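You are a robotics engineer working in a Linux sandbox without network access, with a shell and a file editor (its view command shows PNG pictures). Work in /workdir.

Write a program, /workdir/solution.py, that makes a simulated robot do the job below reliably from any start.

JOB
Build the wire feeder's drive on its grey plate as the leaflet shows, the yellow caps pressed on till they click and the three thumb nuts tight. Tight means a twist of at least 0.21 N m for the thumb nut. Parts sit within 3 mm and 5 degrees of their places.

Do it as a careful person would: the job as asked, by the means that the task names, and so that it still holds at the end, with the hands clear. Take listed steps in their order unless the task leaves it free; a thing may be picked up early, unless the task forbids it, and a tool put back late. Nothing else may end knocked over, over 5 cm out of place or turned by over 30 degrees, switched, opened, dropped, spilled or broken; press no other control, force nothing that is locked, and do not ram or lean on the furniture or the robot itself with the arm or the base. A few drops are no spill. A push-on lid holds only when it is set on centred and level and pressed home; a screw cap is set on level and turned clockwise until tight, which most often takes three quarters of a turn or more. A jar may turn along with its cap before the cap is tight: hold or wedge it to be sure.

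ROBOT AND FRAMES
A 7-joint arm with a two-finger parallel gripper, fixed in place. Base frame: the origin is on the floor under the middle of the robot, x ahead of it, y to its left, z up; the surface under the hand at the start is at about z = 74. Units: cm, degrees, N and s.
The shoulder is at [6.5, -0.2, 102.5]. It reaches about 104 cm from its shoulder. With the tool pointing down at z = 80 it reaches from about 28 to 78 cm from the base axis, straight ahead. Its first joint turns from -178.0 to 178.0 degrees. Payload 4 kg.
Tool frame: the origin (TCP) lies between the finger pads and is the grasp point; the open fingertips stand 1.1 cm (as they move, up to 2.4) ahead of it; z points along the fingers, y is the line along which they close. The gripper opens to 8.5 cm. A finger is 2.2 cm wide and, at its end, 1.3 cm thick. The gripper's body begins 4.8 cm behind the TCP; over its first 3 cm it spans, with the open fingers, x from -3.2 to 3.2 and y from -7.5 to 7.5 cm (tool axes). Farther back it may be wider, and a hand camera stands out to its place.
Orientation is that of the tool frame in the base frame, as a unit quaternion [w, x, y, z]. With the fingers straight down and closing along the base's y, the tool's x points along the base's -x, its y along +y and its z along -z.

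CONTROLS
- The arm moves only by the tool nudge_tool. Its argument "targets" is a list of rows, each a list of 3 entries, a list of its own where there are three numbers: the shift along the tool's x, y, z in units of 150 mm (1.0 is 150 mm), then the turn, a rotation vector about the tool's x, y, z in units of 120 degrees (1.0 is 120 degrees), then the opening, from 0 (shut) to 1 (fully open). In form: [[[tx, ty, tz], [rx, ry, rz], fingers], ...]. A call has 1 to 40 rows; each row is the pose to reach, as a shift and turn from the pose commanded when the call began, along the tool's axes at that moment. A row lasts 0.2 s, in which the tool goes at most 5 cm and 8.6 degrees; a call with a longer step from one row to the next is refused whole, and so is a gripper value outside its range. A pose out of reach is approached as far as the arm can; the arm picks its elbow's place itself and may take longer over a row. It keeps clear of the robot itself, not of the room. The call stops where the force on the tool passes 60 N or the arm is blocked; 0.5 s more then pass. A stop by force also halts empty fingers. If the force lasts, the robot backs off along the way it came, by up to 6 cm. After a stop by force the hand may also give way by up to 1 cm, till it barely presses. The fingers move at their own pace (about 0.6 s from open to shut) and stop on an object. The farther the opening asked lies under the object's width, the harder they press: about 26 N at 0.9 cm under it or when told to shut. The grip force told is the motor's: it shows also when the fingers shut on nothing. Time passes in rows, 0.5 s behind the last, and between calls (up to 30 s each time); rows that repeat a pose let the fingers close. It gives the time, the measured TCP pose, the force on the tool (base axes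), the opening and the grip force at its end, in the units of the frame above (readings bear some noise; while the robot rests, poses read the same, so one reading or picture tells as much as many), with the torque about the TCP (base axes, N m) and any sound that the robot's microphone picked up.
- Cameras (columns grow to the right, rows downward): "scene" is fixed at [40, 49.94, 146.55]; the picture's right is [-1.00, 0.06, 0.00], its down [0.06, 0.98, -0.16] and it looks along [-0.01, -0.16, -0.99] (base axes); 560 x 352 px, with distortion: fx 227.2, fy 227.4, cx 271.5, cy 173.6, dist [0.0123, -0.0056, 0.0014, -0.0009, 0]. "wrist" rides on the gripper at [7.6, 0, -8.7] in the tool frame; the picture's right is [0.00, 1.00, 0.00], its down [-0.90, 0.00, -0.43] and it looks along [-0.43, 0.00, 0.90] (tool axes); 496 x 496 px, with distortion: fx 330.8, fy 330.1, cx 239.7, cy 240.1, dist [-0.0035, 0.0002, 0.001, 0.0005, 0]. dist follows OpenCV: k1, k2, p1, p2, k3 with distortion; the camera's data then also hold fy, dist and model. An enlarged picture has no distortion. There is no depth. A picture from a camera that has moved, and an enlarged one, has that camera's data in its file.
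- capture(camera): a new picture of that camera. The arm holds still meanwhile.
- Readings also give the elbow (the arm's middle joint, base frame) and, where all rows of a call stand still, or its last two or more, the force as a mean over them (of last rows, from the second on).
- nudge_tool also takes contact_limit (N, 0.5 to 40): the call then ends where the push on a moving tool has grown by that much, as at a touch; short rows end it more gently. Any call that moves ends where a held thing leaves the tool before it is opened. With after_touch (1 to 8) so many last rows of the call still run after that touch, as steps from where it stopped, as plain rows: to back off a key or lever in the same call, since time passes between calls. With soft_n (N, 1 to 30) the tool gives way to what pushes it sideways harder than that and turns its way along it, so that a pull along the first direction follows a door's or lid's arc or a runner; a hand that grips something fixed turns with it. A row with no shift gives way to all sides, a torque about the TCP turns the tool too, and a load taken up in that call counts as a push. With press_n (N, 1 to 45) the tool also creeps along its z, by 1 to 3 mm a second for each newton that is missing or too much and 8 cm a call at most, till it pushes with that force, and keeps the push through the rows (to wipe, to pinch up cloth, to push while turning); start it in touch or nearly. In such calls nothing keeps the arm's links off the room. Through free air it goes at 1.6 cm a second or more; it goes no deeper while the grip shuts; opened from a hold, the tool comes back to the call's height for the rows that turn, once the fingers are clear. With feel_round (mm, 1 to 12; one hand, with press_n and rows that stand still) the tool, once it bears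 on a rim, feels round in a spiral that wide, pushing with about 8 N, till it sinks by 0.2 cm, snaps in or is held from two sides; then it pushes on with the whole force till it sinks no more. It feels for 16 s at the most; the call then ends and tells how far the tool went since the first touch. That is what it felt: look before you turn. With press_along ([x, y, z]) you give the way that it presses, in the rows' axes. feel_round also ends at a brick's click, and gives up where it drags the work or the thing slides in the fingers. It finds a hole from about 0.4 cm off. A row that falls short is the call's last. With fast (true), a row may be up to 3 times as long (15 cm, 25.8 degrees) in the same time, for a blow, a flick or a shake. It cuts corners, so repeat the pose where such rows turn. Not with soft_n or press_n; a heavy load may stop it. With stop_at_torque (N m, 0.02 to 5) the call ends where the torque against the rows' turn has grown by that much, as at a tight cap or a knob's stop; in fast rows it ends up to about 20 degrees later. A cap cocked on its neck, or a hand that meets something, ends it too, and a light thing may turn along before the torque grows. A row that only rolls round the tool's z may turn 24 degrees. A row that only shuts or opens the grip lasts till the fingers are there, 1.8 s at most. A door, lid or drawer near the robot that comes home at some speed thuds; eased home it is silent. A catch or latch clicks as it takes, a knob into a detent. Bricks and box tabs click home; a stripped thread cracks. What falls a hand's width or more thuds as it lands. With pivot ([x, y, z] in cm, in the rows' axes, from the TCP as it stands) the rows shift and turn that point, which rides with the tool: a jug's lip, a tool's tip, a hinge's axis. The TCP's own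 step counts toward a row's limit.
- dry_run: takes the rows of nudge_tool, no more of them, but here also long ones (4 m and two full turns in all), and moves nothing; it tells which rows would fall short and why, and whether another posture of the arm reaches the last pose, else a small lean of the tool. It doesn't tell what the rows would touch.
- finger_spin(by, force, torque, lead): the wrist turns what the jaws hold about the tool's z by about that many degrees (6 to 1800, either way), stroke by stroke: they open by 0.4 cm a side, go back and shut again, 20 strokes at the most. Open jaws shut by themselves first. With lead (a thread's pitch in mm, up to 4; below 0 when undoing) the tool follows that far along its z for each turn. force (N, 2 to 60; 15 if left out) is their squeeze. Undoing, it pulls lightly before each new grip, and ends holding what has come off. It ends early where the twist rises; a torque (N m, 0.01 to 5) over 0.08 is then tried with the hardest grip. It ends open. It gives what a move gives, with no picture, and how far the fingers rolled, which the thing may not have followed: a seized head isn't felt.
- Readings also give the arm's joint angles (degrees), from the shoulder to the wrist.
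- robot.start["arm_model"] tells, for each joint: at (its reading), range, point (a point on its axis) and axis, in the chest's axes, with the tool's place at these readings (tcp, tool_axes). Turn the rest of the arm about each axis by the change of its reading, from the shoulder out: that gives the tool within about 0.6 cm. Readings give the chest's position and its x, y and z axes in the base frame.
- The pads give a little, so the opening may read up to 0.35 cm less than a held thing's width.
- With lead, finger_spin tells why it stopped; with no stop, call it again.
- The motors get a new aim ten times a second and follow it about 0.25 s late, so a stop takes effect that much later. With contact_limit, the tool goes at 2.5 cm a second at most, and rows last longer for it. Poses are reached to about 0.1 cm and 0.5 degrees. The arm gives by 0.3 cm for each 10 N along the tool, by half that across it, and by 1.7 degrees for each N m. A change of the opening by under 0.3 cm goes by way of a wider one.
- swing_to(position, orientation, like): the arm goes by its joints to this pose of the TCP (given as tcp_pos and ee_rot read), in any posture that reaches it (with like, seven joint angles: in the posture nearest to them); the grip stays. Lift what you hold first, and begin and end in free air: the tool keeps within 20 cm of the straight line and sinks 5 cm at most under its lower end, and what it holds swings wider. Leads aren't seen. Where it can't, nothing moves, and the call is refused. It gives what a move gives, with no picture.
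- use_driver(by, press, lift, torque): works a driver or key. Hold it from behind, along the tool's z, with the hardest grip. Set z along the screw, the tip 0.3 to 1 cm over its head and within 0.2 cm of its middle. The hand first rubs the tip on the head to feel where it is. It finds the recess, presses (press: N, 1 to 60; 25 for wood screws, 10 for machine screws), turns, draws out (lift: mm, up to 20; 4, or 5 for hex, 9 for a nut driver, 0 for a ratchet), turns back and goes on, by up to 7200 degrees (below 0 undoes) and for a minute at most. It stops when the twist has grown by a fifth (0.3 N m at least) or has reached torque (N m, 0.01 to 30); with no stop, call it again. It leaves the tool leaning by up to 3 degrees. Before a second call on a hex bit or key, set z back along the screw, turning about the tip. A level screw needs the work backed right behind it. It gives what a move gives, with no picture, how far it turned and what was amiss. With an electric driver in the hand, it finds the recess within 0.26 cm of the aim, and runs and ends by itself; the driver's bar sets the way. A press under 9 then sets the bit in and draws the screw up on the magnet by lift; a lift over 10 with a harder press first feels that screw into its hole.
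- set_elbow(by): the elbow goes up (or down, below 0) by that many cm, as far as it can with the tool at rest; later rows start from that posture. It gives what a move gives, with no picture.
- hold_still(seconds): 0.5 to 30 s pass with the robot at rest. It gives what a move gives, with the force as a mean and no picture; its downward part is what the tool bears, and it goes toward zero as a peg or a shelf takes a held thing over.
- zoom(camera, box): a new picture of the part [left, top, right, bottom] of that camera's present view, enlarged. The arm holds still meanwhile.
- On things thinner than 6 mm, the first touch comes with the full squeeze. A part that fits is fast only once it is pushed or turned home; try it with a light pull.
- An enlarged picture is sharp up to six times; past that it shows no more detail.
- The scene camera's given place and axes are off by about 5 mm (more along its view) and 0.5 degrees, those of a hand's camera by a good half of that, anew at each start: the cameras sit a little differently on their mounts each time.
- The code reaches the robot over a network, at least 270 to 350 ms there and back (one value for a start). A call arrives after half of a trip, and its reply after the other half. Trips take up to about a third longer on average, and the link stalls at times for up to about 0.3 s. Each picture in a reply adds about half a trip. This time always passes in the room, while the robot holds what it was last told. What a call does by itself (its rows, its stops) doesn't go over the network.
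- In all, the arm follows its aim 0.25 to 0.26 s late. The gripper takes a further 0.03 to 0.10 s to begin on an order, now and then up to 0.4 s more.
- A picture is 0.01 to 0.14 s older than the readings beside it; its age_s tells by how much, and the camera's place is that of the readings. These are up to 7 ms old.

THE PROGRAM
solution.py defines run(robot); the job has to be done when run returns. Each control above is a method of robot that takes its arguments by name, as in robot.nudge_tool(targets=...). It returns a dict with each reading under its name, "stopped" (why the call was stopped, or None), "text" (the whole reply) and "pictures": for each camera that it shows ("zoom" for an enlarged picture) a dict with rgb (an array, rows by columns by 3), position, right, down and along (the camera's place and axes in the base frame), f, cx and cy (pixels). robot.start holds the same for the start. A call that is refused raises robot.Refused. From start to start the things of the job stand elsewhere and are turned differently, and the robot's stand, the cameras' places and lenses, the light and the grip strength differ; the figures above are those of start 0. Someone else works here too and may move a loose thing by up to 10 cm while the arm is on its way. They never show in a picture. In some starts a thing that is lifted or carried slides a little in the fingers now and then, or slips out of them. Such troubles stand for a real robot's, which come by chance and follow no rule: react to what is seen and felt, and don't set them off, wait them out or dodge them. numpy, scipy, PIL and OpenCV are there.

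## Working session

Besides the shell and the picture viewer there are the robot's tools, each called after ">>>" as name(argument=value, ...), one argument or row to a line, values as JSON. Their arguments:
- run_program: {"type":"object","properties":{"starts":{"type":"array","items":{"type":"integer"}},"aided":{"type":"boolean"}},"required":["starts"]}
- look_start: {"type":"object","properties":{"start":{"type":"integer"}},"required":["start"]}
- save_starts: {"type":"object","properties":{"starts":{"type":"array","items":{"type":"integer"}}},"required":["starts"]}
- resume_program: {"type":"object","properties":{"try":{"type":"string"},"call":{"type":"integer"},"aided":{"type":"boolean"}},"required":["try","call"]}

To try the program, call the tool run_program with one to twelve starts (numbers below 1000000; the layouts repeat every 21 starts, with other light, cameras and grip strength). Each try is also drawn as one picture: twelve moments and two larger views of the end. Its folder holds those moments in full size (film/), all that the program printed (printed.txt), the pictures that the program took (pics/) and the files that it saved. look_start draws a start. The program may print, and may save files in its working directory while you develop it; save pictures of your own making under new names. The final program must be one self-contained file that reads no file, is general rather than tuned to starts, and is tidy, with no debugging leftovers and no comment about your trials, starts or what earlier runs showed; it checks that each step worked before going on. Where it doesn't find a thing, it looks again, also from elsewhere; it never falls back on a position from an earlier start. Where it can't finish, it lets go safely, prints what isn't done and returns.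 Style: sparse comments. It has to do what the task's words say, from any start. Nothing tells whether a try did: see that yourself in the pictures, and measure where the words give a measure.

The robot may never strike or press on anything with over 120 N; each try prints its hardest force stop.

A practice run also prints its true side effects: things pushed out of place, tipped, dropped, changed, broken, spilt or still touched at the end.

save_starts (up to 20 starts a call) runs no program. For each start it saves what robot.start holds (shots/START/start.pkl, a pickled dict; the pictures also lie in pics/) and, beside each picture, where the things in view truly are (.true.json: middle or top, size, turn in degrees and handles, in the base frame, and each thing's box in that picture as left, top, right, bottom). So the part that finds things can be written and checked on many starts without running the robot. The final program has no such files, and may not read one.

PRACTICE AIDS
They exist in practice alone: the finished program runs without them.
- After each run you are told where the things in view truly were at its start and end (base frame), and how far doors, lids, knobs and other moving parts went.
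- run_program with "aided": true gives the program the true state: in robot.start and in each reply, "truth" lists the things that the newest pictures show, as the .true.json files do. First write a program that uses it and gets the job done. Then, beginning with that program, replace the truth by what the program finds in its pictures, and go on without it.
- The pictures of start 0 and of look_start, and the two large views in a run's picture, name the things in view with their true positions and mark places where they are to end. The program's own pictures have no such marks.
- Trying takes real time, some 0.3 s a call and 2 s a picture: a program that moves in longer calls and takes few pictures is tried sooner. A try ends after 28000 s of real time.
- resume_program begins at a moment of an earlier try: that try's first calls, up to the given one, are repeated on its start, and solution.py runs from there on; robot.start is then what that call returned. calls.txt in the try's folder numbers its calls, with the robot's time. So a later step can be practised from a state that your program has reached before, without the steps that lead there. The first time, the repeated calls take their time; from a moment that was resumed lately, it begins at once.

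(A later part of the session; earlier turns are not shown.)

```bash
cd /workdir; cat src/c_vision.py
```

```text
# ---------------------------------------------------------------- pictures

def given_pose(data):
    return frame(data["position"], np.stack([data["right"], data["down"], data["along"]], 1))


def grown(mask, by):
    size = 2 * abs(round(by)) + 1
    kernel = cv2.getStructuringElement(cv2.MORPH_ELLIPSE, (size, size))
    return (cv2.dilate if by > 0 else cv2.erode)(mask.astype(np.uint8), kernel) > 0


class Picture:
    def __init__(self, data, camera, tool=None, opening=None):
        self.rgb, self.camera, self.tool, self.opening = data["rgb"], camera, tool, opening
        self.K = np.array([[data["f"], 0, data["cx"]], [0, data["f"], data["cy"]], [0, 0, 1]])
        self.others = []    # (shape, pose) of what may hide a part, besides the hand
        self.smooth = cv2.GaussianBlur(np.sqrt(self.rgb.astype(np.float32) / 255), (0, 0), 0.9)

    @property
    def eye(self):
        return self.camera[:3, 3]

    @property
    def hand(self):
        return hand_shape(round(self.opening, 1)), self.tool

    @property
    def covers(self):
        return [self.hand] + self.others

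    @cached_property
    def tones(self):
        log = np.log(cv2.GaussianBlur(self.rgb.astype(np.float32), (0, 0), 0.9) + 4)
        return np.dstack([log[..., 0] - log[..., 1], log[..., 2] - log[..., 1], log[..., 1]])

    def density(self, point):
        """Pixels to the cm at that point."""
        return self.K[0, 0] / max(1.0, (point - self.eye) @ self.camera[:3, 2])

    def project(self, points):
        p = apply(inv(self.camera), points) @ self.K.T
        return p[..., :2] / np.maximum(p[..., 2:], 1e-3)

    def inside(self, uv, border=4):
        return ((uv > border) & (uv < np.array(self.rgb.shape[1::-1]) - 1 - border)).all(-1)

    def locate(self, uv, z):
        """Where the rays through these pixels meet the level z."""
        rays = np.c_[uv, np.ones(len(uv))] @ (self.camera[:3, :3] @ inv(self.K)).T
        return self.eye + rays * ((z - self.eye[2]) / np.minimum(rays[:, 2:], -1e-3))

    def homography(self, T):
        """Takes the x-y plane of T to pixels."""
        return self.K @ (inv(self.camera) @ T)[:3, [0, 1, 3]]

    def from_above(self, image, T, half, density):
        """The image redrawn on the x-y plane of T, 2 * half wide, with density pixels to the cm."""
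        grid = np.array([[1 / density, 0, -half], [0, 1 / density, -half], [0, 0, 1]])
        size = (round(2 * half * density) + 1,) * 2
        return cv2.warpPerspective(image, self.homography(T) @ grid, size, flags=cv2.INTER_LINEAR | cv2.WARP_INVERSE_MAP)

    def silhouette(self, shape, T, grow=0, scale=1.0):
        """The pixels that the shape covers, grown by so many pixels."""
        mask = np.zeros(np.round(np.array(self.rgb.shape[:2]) * scale).astype(int), np.uint8)
        local, near = inv(self.camera) @ T, 2.5
        for solid in shape.solids:
            p = apply(local, solid)
            ahead, behind = p[p[:, 2] > near][:, None], p[p[:, 2] <= near]
            cuts = ahead + (behind - ahead) * (ahead[..., 2:] - near) / (ahead - behind)[..., 2:]
            p = np.vstack([ahead[:, 0], cuts.reshape(-1, 3)]) @ self.K.T
            if len(p):
                uv = (p[:, :2] / p[:, 2:] + 0.5) * scale - 0.5
                cv2.fillConvexPoly(mask, cv2.convexHull(np.round(uv * 8).astype(np.int32)), 1, shift=3)
        return grown(mask, grow)

    def covered(self, grow):
        return grown(np.any([self.silhouette(*cover) for cover in self.covers], axis=0), grow)

    def nearest_edges(self, uv, normals, spread):
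        """How far along each normal the likeliest edge lies, and how clear it is (0 to 1)."""
        reach = int(2.5 * spread + 2)
        steps = np.arange(-reach, reach + 0.1, 0.5)
        profile = 0
        for aside in (-1.5, 0, 1.5):
            at = uv[:, None] + normals[:, None] * steps[:, None] + aside * normals[:, None, ::-1] * (-1, 1)
            at = at.astype(np.float32)
            profile += cv2.remap(self.smooth, at[..., 0], at[..., 1], cv2.INTER_CUBIC, None, cv2.BORDER_REPLICATE) / 3
        slope = np.linalg.norm(profile[:, 2:] - profile[:, :-2], axis=2)
        before, here, after = slope[:, :-2], slope[:, 1:-1], slope[:, 2:]
        merit = np.sqrt(here) * np.exp(-0.5 * (steps[2:-2] / spread) ** 2) * (here >= before) * (here > after)
        best = np.arange(len(uv)), merit.argmax(1)
        found = merit[best] > 0
        bend = np.minimum(before[best] - 2 * here[best] + after[best], -1e-9)
        offset = steps[2:-2][best[1]] + 0.25 * (before[best] - after[best]) / bend
        return offset * found, np.clip((here[best] - 0.007) / 0.025, 0, 1) * found


def edge_terms(picture, shape, T, spread):
    """Pixel offsets of the shape's edges, their weights, and their slopes for a shift and turn in its own frame."""
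    points, tangents = shape.edges(apply(inv(T), picture.eye))
    seen = picture.inside(picture.project(apply(T, points)))
    for cover, place in picture.covers:
        seen &= ~cover.hides(apply(inv(place) @ T, points), apply(inv(place), picture.eye), 0.08)
    points, tangents = points[seen], tangents[seen]
    if len(points) < 5:
        return np.zeros(0), np.zeros(0), np.zeros((0, 6))
    local = inv(picture.camera) @ T
    p, uv = apply(local, points), picture.project(apply(T, points))
    along = picture.project(apply(T, points + 0.01 * tangents)) - uv
    usable = np.linalg.norm(along, axis=1) > 0.003 * picture.K[0, 0] / p[:, 2]
    normals = unit(along)[:, ::-1] * (-1, 1)
    offsets, weights = picture.nearest_edges(uv, normals, spread)
    slope = np.c_[normals, -(normals * p[:, :2]).sum(1) / p[:, 2]] * picture.K[0, 0] / p[:, 2:] @ local[:3, :3]
    return offsets[usable], weights[usable], np.c_[slope, np.radians(np.cross(points, slope))][usable]


def robust_step(offsets, weights, slopes, spread, stiffness, drift):
    step = np.zeros(slopes.shape[1])
    scale = 0.5 * spread
    for _ in range(4):
        w = weights / (scale ** 2 + (offsets - slopes @ step) ** 2)
        step = np.linalg.solve(slopes.T @ (slopes * w[:, None]) + stiffness, slopes.T @ (w * offsets) - stiffness @ drift)
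    return step


def fit(pictures, shape, guess, doubt, reach=0.35, axes=None):
    """Moves the shape's edges onto those in the pictures; returns its pose and the share of edges that match.

    doubt is how far the guess may be off: three shifts and three turns, along axes (the base's if none).
    """
    R = guess[:3, :3] if axes is None else axes.T @ guess[:3, :3]
    mix = np.kron(np.eye(2), R) / np.array(doubt, float)[:, None]
    T = guess
    for spread in np.geomspace(max(2.0, reach * pictures[0].density(guess[:3, 3])), 1.5, 10):
        offsets, weights, slopes = map(np.concatenate, zip(*(edge_terms(p, shape, T, spread) for p in pictures)))
        if len(offsets) < 10:
            return T, 0.0
        moved = inv(guess) @ T
        step = robust_step(offsets, weights, slopes, spread, mix.T @ mix, np.r_[moved[:3, 3], turn_of(moved)])
        T = T @ pose(step[:3], step[3:])
    return T, float(np.mean(weights * (np.abs(offsets - slopes @ step) < 1.5)))


def find_plate(picture, around, top):
    """Matches the plate's outline, pockets and labels; returns its rough pose and the match's score."""
    density, half = 3.0, 45.0
    x, y = np.meshgrid(np.arange(-42, 43) / density, np.arange(-27, 40) / density)
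    on_plate = (np.abs(x) < 11.5) & (y > -6.5) & (y < 10.7)
    marks = 1.0 * ((np.abs(np.abs(x) - 9) < 2) & (np.abs(y + 5) < 0.7))
    marks -= 1.3 * ((np.abs(wrap(x, 8.3)) < 1) & (np.abs(y) < 1))
    marks = cv2.GaussianBlur(marks.astype(np.float32), (0, 0), 1.0)[9:-9, 9:-9]
    log = np.log(cv2.GaussianBlur(picture.rgb.astype(np.float32), (0, 0), 0.8) + 6)
    channels = np.dstack([log[..., 1], np.clip(log[..., 2] - log[..., 0], -0.5, 0.5), np.ones_like(log[..., 0])])
    best = None, -1.0
    for yaw in range(0, 360, 2):
        T = flat(*around[:2], top, yaw)
        grey, blue, shown = cv2.split(picture.from_above(channels, T, half, density))
        outline = cv2.matchTemplate(blue, on_plate.astype(np.float32), cv2.TM_CCOEFF_NORMED)
        detail = cv2.matchTemplate(grey, marks, cv2.TM_CCOEFF_NORMED)[9:-9, 9:-9]
        whole = cv2.erode(shown, np.ones(x.shape), anchor=(0, 0))[:len(outline), :outline.shape[1]] > 0.99
        _, score, _, (u, v) = cv2.minMaxLoc((outline + detail) / 2 * whole)
        if score > best[1]:
            best = T @ pose(((u + 42) / density - half, (v + 27) / density - half, 0)), score
    return best


def fit_plate_and_mount(pictures, plate):
    """Fits the plate's pose and the hand camera's error on its mount together; also returns the match."""
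    cameras = [p.camera for p in pictures]
    guess, error = plate, np.eye(4)
    stiffness = np.diag(1 / np.array([1, 1, 1, 0.01, 0.01, 2] + [0.4] * 6) ** 2)
    for spread in np.geomspace(9, 1.2, 14):
        terms = []
        for picture, camera in zip(pictures, cameras):
            picture.camera = camera @ error
            offsets, weights, slopes = edge_terms(picture, PLATE, plate, spread)
            B = inv(plate) @ picture.camera
            R, lever = B[:3, :3], np.radians(np.cross(B[:3, 3], B[:3, :3].T).T)
            terms.append((offsets, weights, np.c_[slopes, -slopes @ np.block([[R, lever], [0 * R, R]])]))
        offsets, weights, slopes = map(np.concatenate, zip(*terms))
        moved = inv(guess) @ plate
        drift = np.r_[moved[:3, 3], turn_of(moved), error[:3, 3], turn_of(error)]
        step = robust_step(offsets, weights, slopes, spread, stiffness, drift)
        plate, error = plate @ pose(step[:3], step[3:6]), error @ pose(step[6:9], step[9:])
    return plate, error, float(np.mean(weights * (np.abs(offsets - slopes @ step) < 1.5)))


def likeness(tones, tone, tolerance):
    return np.exp(-0.5 * np.minimum((((tones - np.float32(tone)) / np.float32(tolerance)) ** 2).sum(-1), 30))


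def table_tones(picture, wood):
    """The picture's tones less those of the table, and how much each pixel looks like the table."""
    tones = picture.tones - np.float32([*wood, 0])
    wooden = likeness(tones[..., :2], 0, (0.09, 0.1))
    if (wooden > 0.7).any():
        tones[..., 2] -= np.median(tones[wooden > 0.7, 2])
    glare = (picture.rgb[..., 1] > 247) | (tones[..., 2] > 0.5)
    return tones, wooden * np.clip(2.5 * (tones[..., 2] + 1.0), 0, 1) * ~glare


def find_leaflet(picture, plate, wood):
    """Matches the leaflet's front edge behind the plate; returns its pose and the match's score."""
    density, half = 2.0, 50.0
    x, y = np.meshgrid(np.arange(-50, 51) / density, np.arange(-8, 9) / density)
    pattern = np.float32(np.where(np.abs(x) < 21.2, np.sign(y), -1.0 * (y < 2)))
    tones, wooden = table_tones(picture, wood)
    evidence = likeness(tones, (-0.13, 0.17, 0.5), (0.1, 0.1, 0.7)) - wooden
    best = None, -1.0
    for yaw in range(-40, 41):
        T = plate @ flat(0, 30, -PLATE_HEIGHT, yaw)
        scores = cv2.matchTemplate(picture.from_above(evidence, T, half, density), pattern, cv2.TM_CCORR)
        _, score, _, (u, v) = cv2.minMaxLoc(scores / np.abs(pattern).sum())
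        if score > best[1]:
            best = T @ pose(((u + 50) / density - half, (v + 8) / density - half, 0)), score
    return best


def blobs(mask, least):
    """The mask's connected patches of at least so many pixels, the largest first."""
    count, labels, stats, _ = cv2.connectedComponentsWithStats(mask.astype(np.uint8))
    areas = stats[:, cv2.CC_STAT_AREA]
    return [labels == k for k in sorted(range(1, count), key=lambda k: -areas[k]) if areas[k] >= least]


def filled(mask, bridging):
    """The mask with its holes and its gaps of up to twice so many pixels closed."""
    mask = np.uint8(grown(mask, bridging))
    cv2.drawContours(mask, cv2.findContours(mask, cv2.RETR_EXTERNAL, cv2.CHAIN_APPROX_SIMPLE)[0], -1, 1, cv2.FILLED)
    return grown(mask, -bridging)


def table_mask(wooden):
    """The outline of the table top, with all that stands on it."""
    patches = blobs(grown(wooden > 0.6, -2), 1500)
    mask = np.zeros(wooden.shape, np.uint8)
    if patches:
        cv2.fillConvexPoly(mask, cv2.convexHull(cv2.findNonZero(np.any(patches, axis=0).astype(np.uint8))), 1)
    return mask > 0


def evidence_for(kind, tones, wooden):
    """From 1 where a pixel has the kind's colour to -1 where it shows the table."""
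    return likeness(tones, kind.tone, (*kind.tolerance, 1.1)) * (1 - wooden) - wooden


def changes(before, now, plate):
    """The pixels that show a new colour or edge, in two pictures of the plate from much the same place."""
    warp, size = now.homography(plate) @ inv(before.homography(plate)), now.rgb.shape[1::-1]
    old, new, kernel = cv2.warpPerspective(before.tones, warp, size, borderMode=cv2.BORDER_REPLICATE), now.tones, np.ones((5, 5))
    old += np.median((new - old)[now.silhouette(PLATE, plate)], axis=0)
    old_slope, new_slope = (np.hypot(*np.gradient(tones[..., 2])) for tones in (old, new))
    differs = (new > cv2.dilate(old, kernel) + 0.08) | (new < cv2.erode(old, kernel) - (0.08, 0.08, 0.5))
    return differs.any(-1) | (new_slope > 1.3 * cv2.dilate(old_slope, kernel) + 0.025)


def outline_guesses(picture, kind, sides, evidence, around):
    """For each side and turn of the kind, its best place near a point of the ground: (area explained, part)."""
    scale = min(1.0, 8 / picture.density(around))
    density = picture.density(around) * scale
    evidence = cv2.resize(evidence, None, fx=scale, fy=scale, interpolation=cv2.INTER_AREA)
    centre = picture.project(around + Z) * scale
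    v, u = np.indices(evidence.shape)
    if evidence[np.hypot(u - centre[0], v - centre[1]) < 1.2 * density].max(initial=0) < 0.5:
        return
    reach = round((0.6 * kind.shape.radius + 1) * density)
    evidence = np.pad(evidence, reach)
    within = np.hypot(*(np.indices((2 * reach + 1,) * 2) - reach)) <= reach
    for up in sides:
        lying = kind.shape.lying(up)
        for yaw in np.arange(0, kind.period or 1 if abs(up[2]) > 0.99 else 360, 10 if up[2] > 0.99 else 15):
            T = flat(*around, yaw) @ lying
            pattern = picture.silhouette(kind.shape, T, 0, scale)
            left, top, wide, high = cv2.boundingRect(pattern.astype(np.uint8))
            if wide:
                sums = cv2.matchTemplate(evidence[top:top + high + 2 * reach, left:left + wide + 2 * reach],
                                         np.float32(pattern[top:top + high, left:left + wide]), cv2.TM_CCORR)
                _, score, _, peak = cv2.minMaxLoc(sums * within)
                a, b = picture.locate((centre + [(0, 0), np.array(peak) - reach]) / scale, around[2] + 1)
                yield score, Thing(kind, shifted(T, b - a))


def alike(one, other, within=15):
    """Whether two parts are of one kind and turned much the same."""
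    turn = inv(one.T) @ other.T
    return (one.kind is other.kind and between(turn[:3, 2], Z) < within
            and abs(wrap(heading(turn[:3, 0]), one.kind.period or 1)) < within)


def best_few(guesses, count):
    """The best of the (score, part) pairs that differ from each other."""
    guesses, found = sorted(guesses, key=lambda guess: -guess[0]), []
    for _, thing in takewhile(lambda guess: guess[0] > 0.7 * guesses[0][0] and len(found) < count, guesses):
        if not any(alike(thing, other) for other in found):
            found.append(thing)
    return found


def refit(pictures, thing, tilt=3.0, height=0.1):
    """Corrects the pose of a loose part, whose tilt and height may be so far off; returns the match."""
    if thing.standing:
        doubt = (0.3, 0.3, 0.0003, 0.01, 0.01, 6 if thing.kind.period else 0.01)
    else:
        doubt = (0.4, 0.4, height, tilt, tilt, 8)
    thing.T, match = fit(pictures, thing.kind.shape, thing.T, doubt)
    return match


def raised(thing, picture, by):
    """The part, moved up along the line of sight."""
    ray = picture.eye - thing.middle
    return Thing(thing.kind, shifted(thing.T, ray * by / ray[2]))


def merit_of(picture, thing, evidence, match):
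    """How much of the picture a part explains."""
    shape = thing.kind.shape
    area = evidence[picture.silhouette(*thing.body)].sum() / picture.density(thing.middle) ** 2
    length = len(shape.edges(apply(inv(thing.T), picture.eye))[0]) * shape.spacing
    return area * (1 + match) + 0.3 * length * (match - 0.5)


def identify(picture, around, wood, fallen, known):
    """The part that best explains what lies near a point of the table, or None. Fallen kinds may lie any way up."""
    tones, wooden = table_tones(picture, wood)
    free = table_mask(wooden) & ~picture.covered(2)
    for thing in known:
        free &= ~picture.silhouette(*thing.body, 2)
    evidence = {kind: evidence_for(kind, tones, wooden) * free for kind in KINDS.values()}
    guesses = best_few([guess for kind in evidence for guess in outline_guesses(picture, kind, [Z], evidence[kind], around)], 6)
    for kind in fallen:
        guesses += best_few(outline_guesses(picture, kind, kind.sides[1:], evidence[kind], around), 30)
    best = 0.0, None
    for thing in guesses:
        if not thing.standing:
            refit([picture], thing, tilt=15, height=0.5)
            thing = raised(thing, picture, around[2] - thing.bottom)
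        match = refit([picture], thing)
        shown = picture.silhouette(*thing.body)
        rim = grown(shown, 0.3 * picture.density(around)) & ~shown & free
        merit = merit_of(picture, thing, evidence[thing.kind], match) * (1 if thing.standing else 0.9)
        if merit > best[0] and evidence[thing.kind][shown].mean() > 0.3:
            if match > (0.45 if wooden[rim].sum() > 0.45 * rim.sum() else 0.75):
                best = merit, thing
    return best[1]


def identify_on_plate(pictures, around, kind, changed, wood, likely):
    """A part that has fallen on the plate where the first picture has changed, or None. The likely poses are tried too."""
    top = pictures[0]
    like = likeness(table_tones(top, wood)[0], kind.tone, (*kind.tolerance, 0.6))
    evidence = np.float32(np.where(changed, 1.4 * like - 0.4, -0.6))
    guesses = best_few(outline_guesses(top, kind, kind.sides, evidence, around), 30)
    things = [raised(guess, top, lift) for guess in guesses for lift in (0, 1.5, 3, 4.5)] + [Thing(kind, T) for T in likely]

    def merit(thing):
        match = refit(pictures, thing, tilt=15, height=1.0)
        return match * merit_of(top, thing, evidence, match) * (match > 0.5)

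    best = max(sorted(things, key=merit)[-8:], key=merit, default=None)
    return best if best and merit(best) > 0 else None
```

```bash
cd /workdir; cat src/a_geom.py src/d_kin.py; cat tmp/dbg.py tmp/stress.py tmp/edit.py dev.py
```

```text
import math
from contextlib import suppress
from dataclasses import dataclass, replace
from functools import cached_property, lru_cache
from itertools import islice, takewhile

import cv2
import numpy as np
from scipy.spatial import ConvexHull
from scipy.spatial.transform import Rotation

X, Y, Z = np.eye(3)


# ---------------------------------------------------------------- poses (4 x 4, cm and degrees)

def pose(at=(0, 0, 0), turn=(0, 0, 0)):
    T = np.eye(4)
    T[:3, :3] = Rotation.from_rotvec(turn, degrees=True).as_matrix()
    T[:3, 3] = at
    return T


def flat(x, y, z, yaw=0.0):
    return pose((x, y, z), (0, 0, yaw))


def frame(at, axes):
    T = np.eye(4)
    T[:3, :3] = Rotation.from_matrix(axes).as_matrix()
    T[:3, 3] = at
    return T


def inv(T):
    return np.linalg.inv(T)


def apply(T, points):
    return np.asarray(points) @ T[:3, :3].T + T[:3, 3]


def turn_of(T):
    return Rotation.from_matrix(T[:3, :3]).as_rotvec(degrees=True)


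def heading(v):
    return math.degrees(math.atan2(v[1], v[0]))


def wrap(angle, period=360.0):
    return (angle + period / 2) % period - period / 2


def norm(v):
    return float(np.linalg.norm(v))


def unit(v):
    return np.asarray(v) / (np.linalg.norm(v, axis=-1, keepdims=True) + 1e-12)


def between(a, b):
    return math.degrees(math.acos(np.clip(unit(a) @ unit(b), -1, 1)))


def turn_between(a, b):
    axis = np.cross(a, b)
    return (unit(axis) if norm(axis) > 1e-6 else X) * between(a, b)


def shifted(T, by):
    return pose(by) @ T


def backed(T, by):
    return T @ pose((0, 0, -by))


def blend(A, B, share):
    step = inv(A) @ B
    return A @ pose(step[:3, 3] * share, turn_of(step) * share)


def tool_axes(yaw, lean=0.0):
    """Fingers down with the camera's side toward yaw; lean tips the fingers toward that side."""
    return flat(0, 0, 0, yaw) @ pose(turn=(0, -lean, 0)) @ np.diag([1.0, -1, -1, 1])


# ---------------------------------------------------------------- shapes

class Shape:
    """Convex solids, with sample points on their sharp edges and the cones that give round outlines."""

    def __init__(self, spacing=0.2):
        self.spacing = spacing
        self.solids, self.planes, self.cones = [], [], []
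        self.points, self.tangents = np.zeros((0, 3)), np.zeros((0, 3))

    def _steps(self, length):
        n = max(1, round(length / self.spacing))
        return (np.arange(n)[:, None] + 0.5) / n

    def _add(self, points, tangents):
        self.points = np.vstack([self.points, points])
        self.tangents = np.vstack([self.tangents, np.broadcast_to(tangents, points.shape)])

    @staticmethod
    def _spokes(axis, n):
        u = unit(np.cross(axis, X if abs(axis[0]) < 0.9 else Y))
        a = np.arange(n)[:, None] * 2 * np.pi / n
        return u * np.cos(a) + np.cross(axis, u) * np.sin(a)

    def solid(self, corners):
        self.solids.append(np.array(corners, float))
        self.planes.append(np.unique(ConvexHull(corners).equations.round(5), axis=0))
        return self

    def line(self, a, b):
        a, b = np.array(a, float), np.array(b, float)
        self._add(a + (b - a) * self._steps(norm(b - a)), unit(b - a))
        return self

    def loop(self, outline, z):
        for a, b in zip(outline, outline[1:] + outline[:1]):
            self.line((*a, z), (*b, z))
        return self

    def ring(self, centre, radius, axis=Z, count=None):
        spokes = self._spokes(axis, count or max(12, round(2 * np.pi * radius / self.spacing)))
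        self._add(centre + radius * spokes, np.cross(axis, spokes))
        return self

    def prism(self, outline, z0, z1, edges=True):
        if edges:
            self.loop(outline, z0).loop(outline, z1)
            for p in outline:
                self.line((*p, z0), (*p, z1))
        return self.solid([(*p, z) for p in outline for z in (z0, z1)])

    def box(self, x0, x1, y0, y1, z0, z1, edges=True):
        return self.prism(rectangle(x0, x1, y0, y1), z0, z1, edges)

    def turned(self, base, profile, rings=None, axis=Z, outline=True):
        """A convex body of revolution; profile holds (height, radius), rings which of them show as edges."""
        base, spokes = np.array(base, float), self._spokes(axis, 16)
        self.solid(np.vstack([base + h * axis + r * spokes for h, r in profile]))
        for k in range(len(profile)) if rings is None else rings:
            self.ring(base + profile[k][0] * axis, profile[k][1], axis)
        for (h0, r0), (h1, r1) in zip(profile, profile[1:]):
            if outline and h1 - h0 > 0.25:
                self.cones.append((base + h0 * axis, axis, h1 - h0, r0, r1))
        return self

    def edges(self, eye):
        """Points and tangents of the edges and outlines that can be seen from eye."""
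        points, tangents = [self.points], [self.tangents]
        for base, axis, length, r0, r1 in self.cones:
            v = eye - base
            out = v - (v @ axis) * axis
            c = (r0 + (r1 - r0) / length * (v @ axis)) / (norm(out) + 1e-9)
            if abs(c) > 0.98:
                continue
            for side in (-1, 1):
                spoke = c * unit(out) + side * math.sqrt(1 - c * c) * np.cross(axis, unit(out))
                a, b = base + r0 * spoke, base + length * axis + r1 * spoke
                points.append(a + (b - a) * self._steps(length))
                tangents.append(np.broadcast_to(unit(b - a), points[-1].shape))
        points, tangents = np.vstack(points), np.vstack(tangents)
        seen = ~self.hides(points, eye)
        return points[seen], tangents[seen]

    def hides(self, points, eye, grow=-0.015):
        hidden = np.zeros(len(points), bool)
        for planes in self.planes:
            start = points @ planes[:, :3].T + planes[:, 3] - grow
            end = planes[:, :3] @ eye + planes[:, 3] - grow
            t = start / np.where(start == end, 1e-12, start - end)
            enter = np.where(start > 0, np.where(end > 0, 2, t), 0).max(1)
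            leave = np.where((start <= 0) & (end > 0), t, 1).min(1)
            hidden |= enter < leave
        return hidden

    def distance(self, points):
        """A lower bound of the points' least distance to the shape, below zero inside it; at most 3."""
        low, high = self.corners.min(0) - 3, self.corners.max(0) + 3
        points = points[((points > low) & (points < high)).all(1)]
        return min((points @ p[:, :3].T + p[:, 3]).max(1).min(initial=3.0) for p in self.planes)

    @cached_property
    def corners(self):
        return np.vstack(self.solids)

    @cached_property
    def skin(self):
        """Points all over the surface, closer together on small solids."""
        found = []
        for solid in self.solids:
            spacing = max(0.3, np.ptp(solid, axis=0).max() / 14)
            a, b = (m.ravel() / 16 for m in np.indices((17, 17)))
            weights = np.c_[a, b, 1 - a - b][a + b <= 1]
            points = np.vstack([solid, *(weights @ solid[ConvexHull(solid).simplices])])
            found.append(points[np.unique(np.round(points / spacing), axis=0, return_index=True)[1]])
        return np.vstack(found)

    @cached_property
    def middle(self):
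        return (self.corners.min(0) + self.corners.max(0)) / 2

    @cached_property
    def radius(self):
        return np.linalg.norm(self.corners - self.middle, axis=1).max()

    @cached_property
    def centre_of_mass(self):
        volumes = [ConvexHull(solid).volume for solid in self.solids]
        return np.average([solid.mean(0) for solid in self.solids], axis=0, weights=volumes)

    @cached_property
    def rests(self):
        """The directions that can point up when it lies on a table, the most upright first."""
        corners, found = self.corners - self.centre_of_mass, [Z]
        ups = -ConvexHull(corners).equations[:, :3]
        heights = -(corners @ ups.T).min(0)
        for k in np.argsort(heights):
            tipped = np.vstack([unit(ups[k] + 0.15 * self._spokes(ups[k], 12)), ups[ups @ ups[k] > 0.87]])
            if (corners @ tipped.T).min(0).max() < 1e-4 - heights[k] and all(between(ups[k], other) > 12 for other in found):
                found.append(ups[k])
        return np.array(sorted(found, key=lambda up: -up[2]))

    def lying(self, up):
        """Its pose on the level z = 0 with that direction up and its middle over the origin."""
        T = pose(turn=turn_between(up, Z))
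        return shifted(T, -np.r_[apply(T, self.middle)[:2], apply(T, self.corners)[:, 2].min()])


def directions(n):
    """n directions spread evenly over the sphere."""
    z, a = 1 - (2 * np.arange(n) + 1) / n, 2.39996 * np.arange(n)
    return np.c_[np.sqrt(1 - z * z) * np.cos(a), np.sqrt(1 - z * z) * np.sin(a), z]


def rectangle(x0, x1, y0, y1):
    return [(x0, y0), (x1, y0), (x1, y1), (x0, y1)]


def circle(centre, radius):
    return np.array([apply(flat(*centre, yaw), (radius, 0, 0)) for yaw in range(0, 360, 30)])
# ---------------------------------------------------------------- kinematics

class Kinematics:
    def __init__(self, start):
        model = start["arm_model"]
        chest = frame(start["chest position"], np.array(start["chest axes"]).T)
        self.rest, self.range = np.array(model["at"]), np.array(model["range"])
        self.points = apply(chest, model["point"])
        self.axes = unit(model["axis"]) @ chest[:3, :3].T
        self.tool = chest @ frame(model["tcp"], np.array(model["tool_axes"]).T)
        self.shoulder = np.array([*self.points[0, :2], self.points[1, 2]])
        self.wrist = apply(inv(self.tool), self.points[5])
        self.span = norm(self.points[3] - self.points[1]) + norm(self.points[5] - self.points[3])

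    def forward(self, q):
        """The tool's pose, and the point and axis of each joint."""
        turns = Rotation.from_rotvec(self.axes * (q - self.rest)[:, None], degrees=True).as_matrix()
        T, points, axes = np.eye(4), [], []
        for R, point, axis in zip(turns, self.points, self.axes):
            points.append(apply(T, point))
            axes.append(T[:3, :3] @ axis)
            T[:3, 3] += T[:3, :3] @ (point - R @ point)
            T[:3, :3] = T[:3, :3] @ R
        return T @ self.tool, np.array(points), np.array(axes)

    def bearing(self, point):
        return heading(point - self.shoulder)

    def to_polar(self, T):
        """Bearing, radius, height, tilt (two numbers) and twist, all as seen from the shoulder."""
        bearing = self.bearing(T[:3, 3])
        R = inv(flat(0, 0, 0, bearing)) @ T
        tilt = turn_between(-Z, R[:3, 2])
        twist = heading((inv(pose(turn=tilt)) @ R)[:3, 0])
        return np.array([bearing, norm((T[:3, 3] - self.shoulder)[:2]), T[2, 3], *tilt[:2], twist])

    def from_polar(self, polar):
        bearing, radius, z, *tilt, twist = polar
        return flat(*self.shoulder[:2], z, bearing) @ pose((radius, 0, 0), (*tilt, 0)) @ tool_axes(twist)

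    def stretch(self, T):
        return norm(apply(T, self.wrist) - self.shoulder)

    def in_reach(self, T):
        return 27 < self.stretch(T) < self.span - 1.0

    def pulled_in(self, T):
        """The pose, moved toward the shoulder as far as it takes to reach it."""
        while self.stretch(T) > self.span - 1.0 and norm((T[:3, 3] - self.shoulder)[:2]) > 25:
            T = shifted(T, 0.5 * unit((self.shoulder - T[:3, 3]) * (1, 1, 0)))
        return T

    def solve(self, T):
        """Joint angles for T with the elbow up, or None."""
        if not self.in_reach(T):
            return None
        bearing = self.bearing(apply(T, self.wrist))
        q = np.array([bearing, 40, 0, 70, 0, 70, wrap(heading(T[:3, 0]) - bearing)], float)
        free = [0, 1, 3, 4, 5, 6]
        for _ in range(40):
            now, points, axes = self.forward(q)
            error = np.r_[T[:3, 3] - now[:3, 3], 30 * np.radians(turn_of(T @ inv(now)))]
            if norm(error) < 0.01:
                fits = (q > self.range[:, 0] + 6).all() and (q < self.range[:, 1] - 6).all()
                return q if fits and abs(q[4]) < 110 else None
            J = np.c_[np.cross(axes, now[:3, 3] - points), 30 * axes][free].T
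            step = np.degrees(np.linalg.solve(J.T @ J + 0.3 * np.eye(6), J.T @ error))
            q[free] += step * min(1.0, 20 / np.abs(step).max())
        return None

    def easy(self, T):
        """Whether T is reached with the wrist well bent and not rolled near its end."""
        q = self.solve(T)
        return q is not None and q[5] > 15 and abs(q[6]) < 155
import pickle, time, os
np.set_printoptions(precision=3, suppress=True, linewidth=200)
LOG = []
DEBUG = open('debug.txt', 'w')
def note(*w): print(*w, file=DEBUG, flush=True)
class Spy:
    def __init__(s, r): s.r = r; s.start = r.start; s.Refused = r.Refused; s.n = 0; s.truth = []; s.t = 0; s.seen = {}
    def __getattr__(s, n):
        def f(**k):
            r = getattr(s.r, n)(**k); s.n += 1; s.t = r.get('time', s.t)
            if r.get('truth'):
                s.truth = r['truth']
                for t in s.truth:
                    key = (t['name'], round(t['centre'][0] / 2), round(t['centre'][1] / 2))
                    s.seen.pop(key, None); s.seen[key] = dict(name=t['name'], centre=t['centre'], yaw=t.get('yaw'), tilt=t.get('tilt'), t=s.t)
            if n == 'dry_run':
                if 'short' in r['text']: note('   dry', r['text'][r['text'].find('(row'):][:130])
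            elif n != 'zoom':
                o = {a: (np.round(b, 2).tolist() if a != 'targets' else len(b)) for a, b in k.items()}
                note(f'   [{s.n} {s.t}] {n}', o, 'tcp', r['tcp_pos'], 'F', r['ft_force'], 'w', r['width'], 'q', np.round(r['joint angles']).astype(int).tolist(), 'STOP ' + str(r['stopped']).split('; the comm')[0] if r['stopped'] else '', {a: b for a, b in r.items() if a not in ('stopped', 'time', 'tcp_pos', 'ee_rot', 'ft_force', 'width', 'finger_force', 'joint angles', 'elbow', 'chest position', 'chest axes', 'pictures', 'text', 'truth', 'moment', "joints allow a turn about the tool's z of", 'mean force') and 'stopped in' not in a} or '')
            return r
        return f
_look = Arm.look
def look(self, points=None):
    p = _look(self, points)
    LOG.append(dict(n=self.robot.n, png=cv2.imencode('.png', p.rgb)[1], K=p.K, camera=p.camera, tool=p.tool, opening=p.opening, aim=self.aim, truth=self.robot.truth))
    p.log = LOG[-1]
    return p
Arm.look = look

def note_picture(p, **k): p.log.update(k)
def note_error():
    import traceback; note('ERROR', traceback.format_exc()[-700:])
def note_survey(c):
    c.first = [(t.kind.name, t.T) for t in c.loose]; note('survey', len(c.loose), c.plate[:3, 3], turn_of(c.plate))
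CELLS = []
_init = Cell.__init__
def init(self, arm): _init(self, arm); CELLS.append(self)
Cell.__init__ = init
_examine = Cell.examine
def examine(self, point):
    t = _examine(self, point)
    LOG[-1].update(point=point, fallen=[k.name for k in self.fallen], nfit=len(self.fitted))
    if t: LOG[-1].update(kind=t.kind.name, T=t.T, seen=True)
    if hasattr(self, 'first') or not t: note('examine', self.arm.robot.n, point, t and (t.kind.name, round(t.tilt)))
    return t
Cell.examine = examine
_iop = identify_on_plate
def identify_on_plate(pictures, around, kind, changed, *rest):
    t = _iop(pictures, around, kind, changed, *rest)
    pictures[0].log.update(onplate=dict(around=around, kind=kind.name, changed=np.packbits(changed), n=len(pictures), nfit=len(CELLS[0].fitted), ref=CELLS[0].reference.log['n']))
    for p in pictures:
        if t: p.log.update(kind=kind.name, T=t.T)
    return t
def dump(c, robot):
    pickle.dump(dict(log=LOG, plate=c.plate, leaflet=c.leaflet, wood=c.wood, first=getattr(c, 'first', None), loose=[(t.kind.name, t.T) for t in c.loose], start={k: v for k, v in robot.start.items() if k != 'pictures'}), open('log.pkl', 'wb'))
_run = run
def run(robot):
    robot = Spy(robot)
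    try: _run(robot)
    finally: dump(CELLS[0], robot)
RATE = 0.25
_travel = Cell.travel
STATE = dict(rng=None, done=set())
def travel(self, goal):
    arm = self.arm
    if STATE['rng'] is None: STATE['rng'] = np.random.default_rng(int(arm.lens['rgb'].sum()))
    rng, k = STATE['rng'], len(self.fitted)
    if arm.held and k not in STATE['done'] and norm((goal[:3, 3] - self.plate[:3, 3])[:2]) < 12:
        STATE['done'].add(k)
        if rng.random() < RATE:
            path = self.route(goal)
            n = int(rng.uniform(2 if rng.random() < 0.5 else max(2, len(path) - 6), len(path) - 1))
            arm.move(*path[:n], pace=2.5)
            held, arm.held = arm.held, None
            note('TESTDROP', held.kind.name, (inv(self.plate) @ arm.aim @ held.T)[:3, 3])
            arm.move(*path[n:n + 2], pace=2.5, opening=min(8.5, arm.width + 1.5), rest=3)
            raise Dropped('test drop')
    _travel(self, goal)
Cell.travel = travel
def edit(p,pairs):
    p='/workdir/src/'+p; s=open(p).read()
    for a,b in pairs:
        if isinstance(a,tuple):
            i=s.index(a[0]); j=s.index(a[1],i) if a[1] else len(s)
            s=s[:i]+b+s[j:]
        else:
            assert a in s,(p,a); s=s.replace(a,b)
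    open(p,'w').write(s)
import sys; sys.path.insert(0,'/workdir')
import pickle, time
from lib import *
from mont import mont
np.set_printoptions(precision=3,suppress=True,linewidth=200)
def draw(p,shape,T,im=None,col=(0,255,0),scale=1):
    if im is None: im=cv2.resize(p.rgb,None,fx=scale,fy=scale,interpolation=cv2.INTER_CUBIC)
    pts,_=shape.edges(apply(inv(T),p.eye))
    for u,v in p.project(apply(T,pts)):
        if -50<=u<2000 and -50<=v<2000: cv2.circle(im,(int(((u+.5)*scale-.5)*16),int(((v+.5)*scale-.5)*16)),12,col,-1,cv2.LINE_AA,4)
    return im
def topic(l):
    p=Picture(l['data'],l['camera'].copy(),l['tool'],l['width']); p.data,p.read=l['data'],l['read']; return p
def load9(s):
    d=pickle.load(open(f'/workdir/runs/009_start{s}/log.pkl','rb'))
    P0,E,bias=pickle.load(open('/workdir/tmp/cal.pkl','rb'))[s]
    pics=[]
    for l in d['log']:
        p=topic(l); c=given_pose(p.data); p.camera=frame(c[:3,3]-bias[:3],inv(pose(turn=bias[3:]))[:3,:3]@c[:3,:3]); p.tool=p.camera@inv(MOUNT); p.tag=l['tag']; p.truth=l['truth']; pics.append(p)
    P,E,m=fit_plate_and_mount([p for p in pics if p.tag!='part'],P0)
    for p in pics: p.camera=p.tool@MOUNT@E
    return P,pics
NAMES={'drive gear':'gear','brass pinion':'pinion','inlet guide':'inlet guide','centre guide':'centre guide','outlet guide':'outlet guide','grooved drive roll':'drive roll','pivot bridge':'bridge','pressure roll':'pressure roll','retaining cap':'cap','tension lever':'lever','thumb nut':'nut','pressure arm':'arm'}
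def outline(im,mask,col=(0,255,0)):
    im=np.ascontiguousarray(im); cv2.drawContours(im,cv2.findContours(mask.astype(np.uint8),cv2.RETR_LIST,cv2.CHAIN_APPROX_NONE)[0],-1,col,1); return im
def frompic(l):
    rgb=cv2.imdecode(l['png'],cv2.IMREAD_UNCHANGED); K=l['K']
    p=Picture(dict(rgb=rgb,f=K[0,0],cx=K[0,2],cy=K[1,2]),l['camera'],l['tool'],l['opening']); p.l=l; return p
def loadrun(name):
    d=pickle.load(open(f'/workdir/runs/{name}/log.pkl','rb')); return d,[frompic(l) for l in d['log']]
def show(name,ns,cols=4,size=330,out='tmp/a.png',overlay=True):
    d,pics=loadrun(name); ims=[];lab=[]
    for p in pics:
        n=p.l['n']
        if (ns[0]<=n<=ns[1]) if isinstance(ns,tuple) else n in ns:
            im=p.rgb
            if overlay and 'T' in p.l: im=draw(p,KINDS[p.l['kind']].shape,p.l['T'])
            ims.append(im); lab.append(str(n))
    mont(ims,out,cols=cols,size=size,labels=lab,gamma=0.8); return d,pics
```

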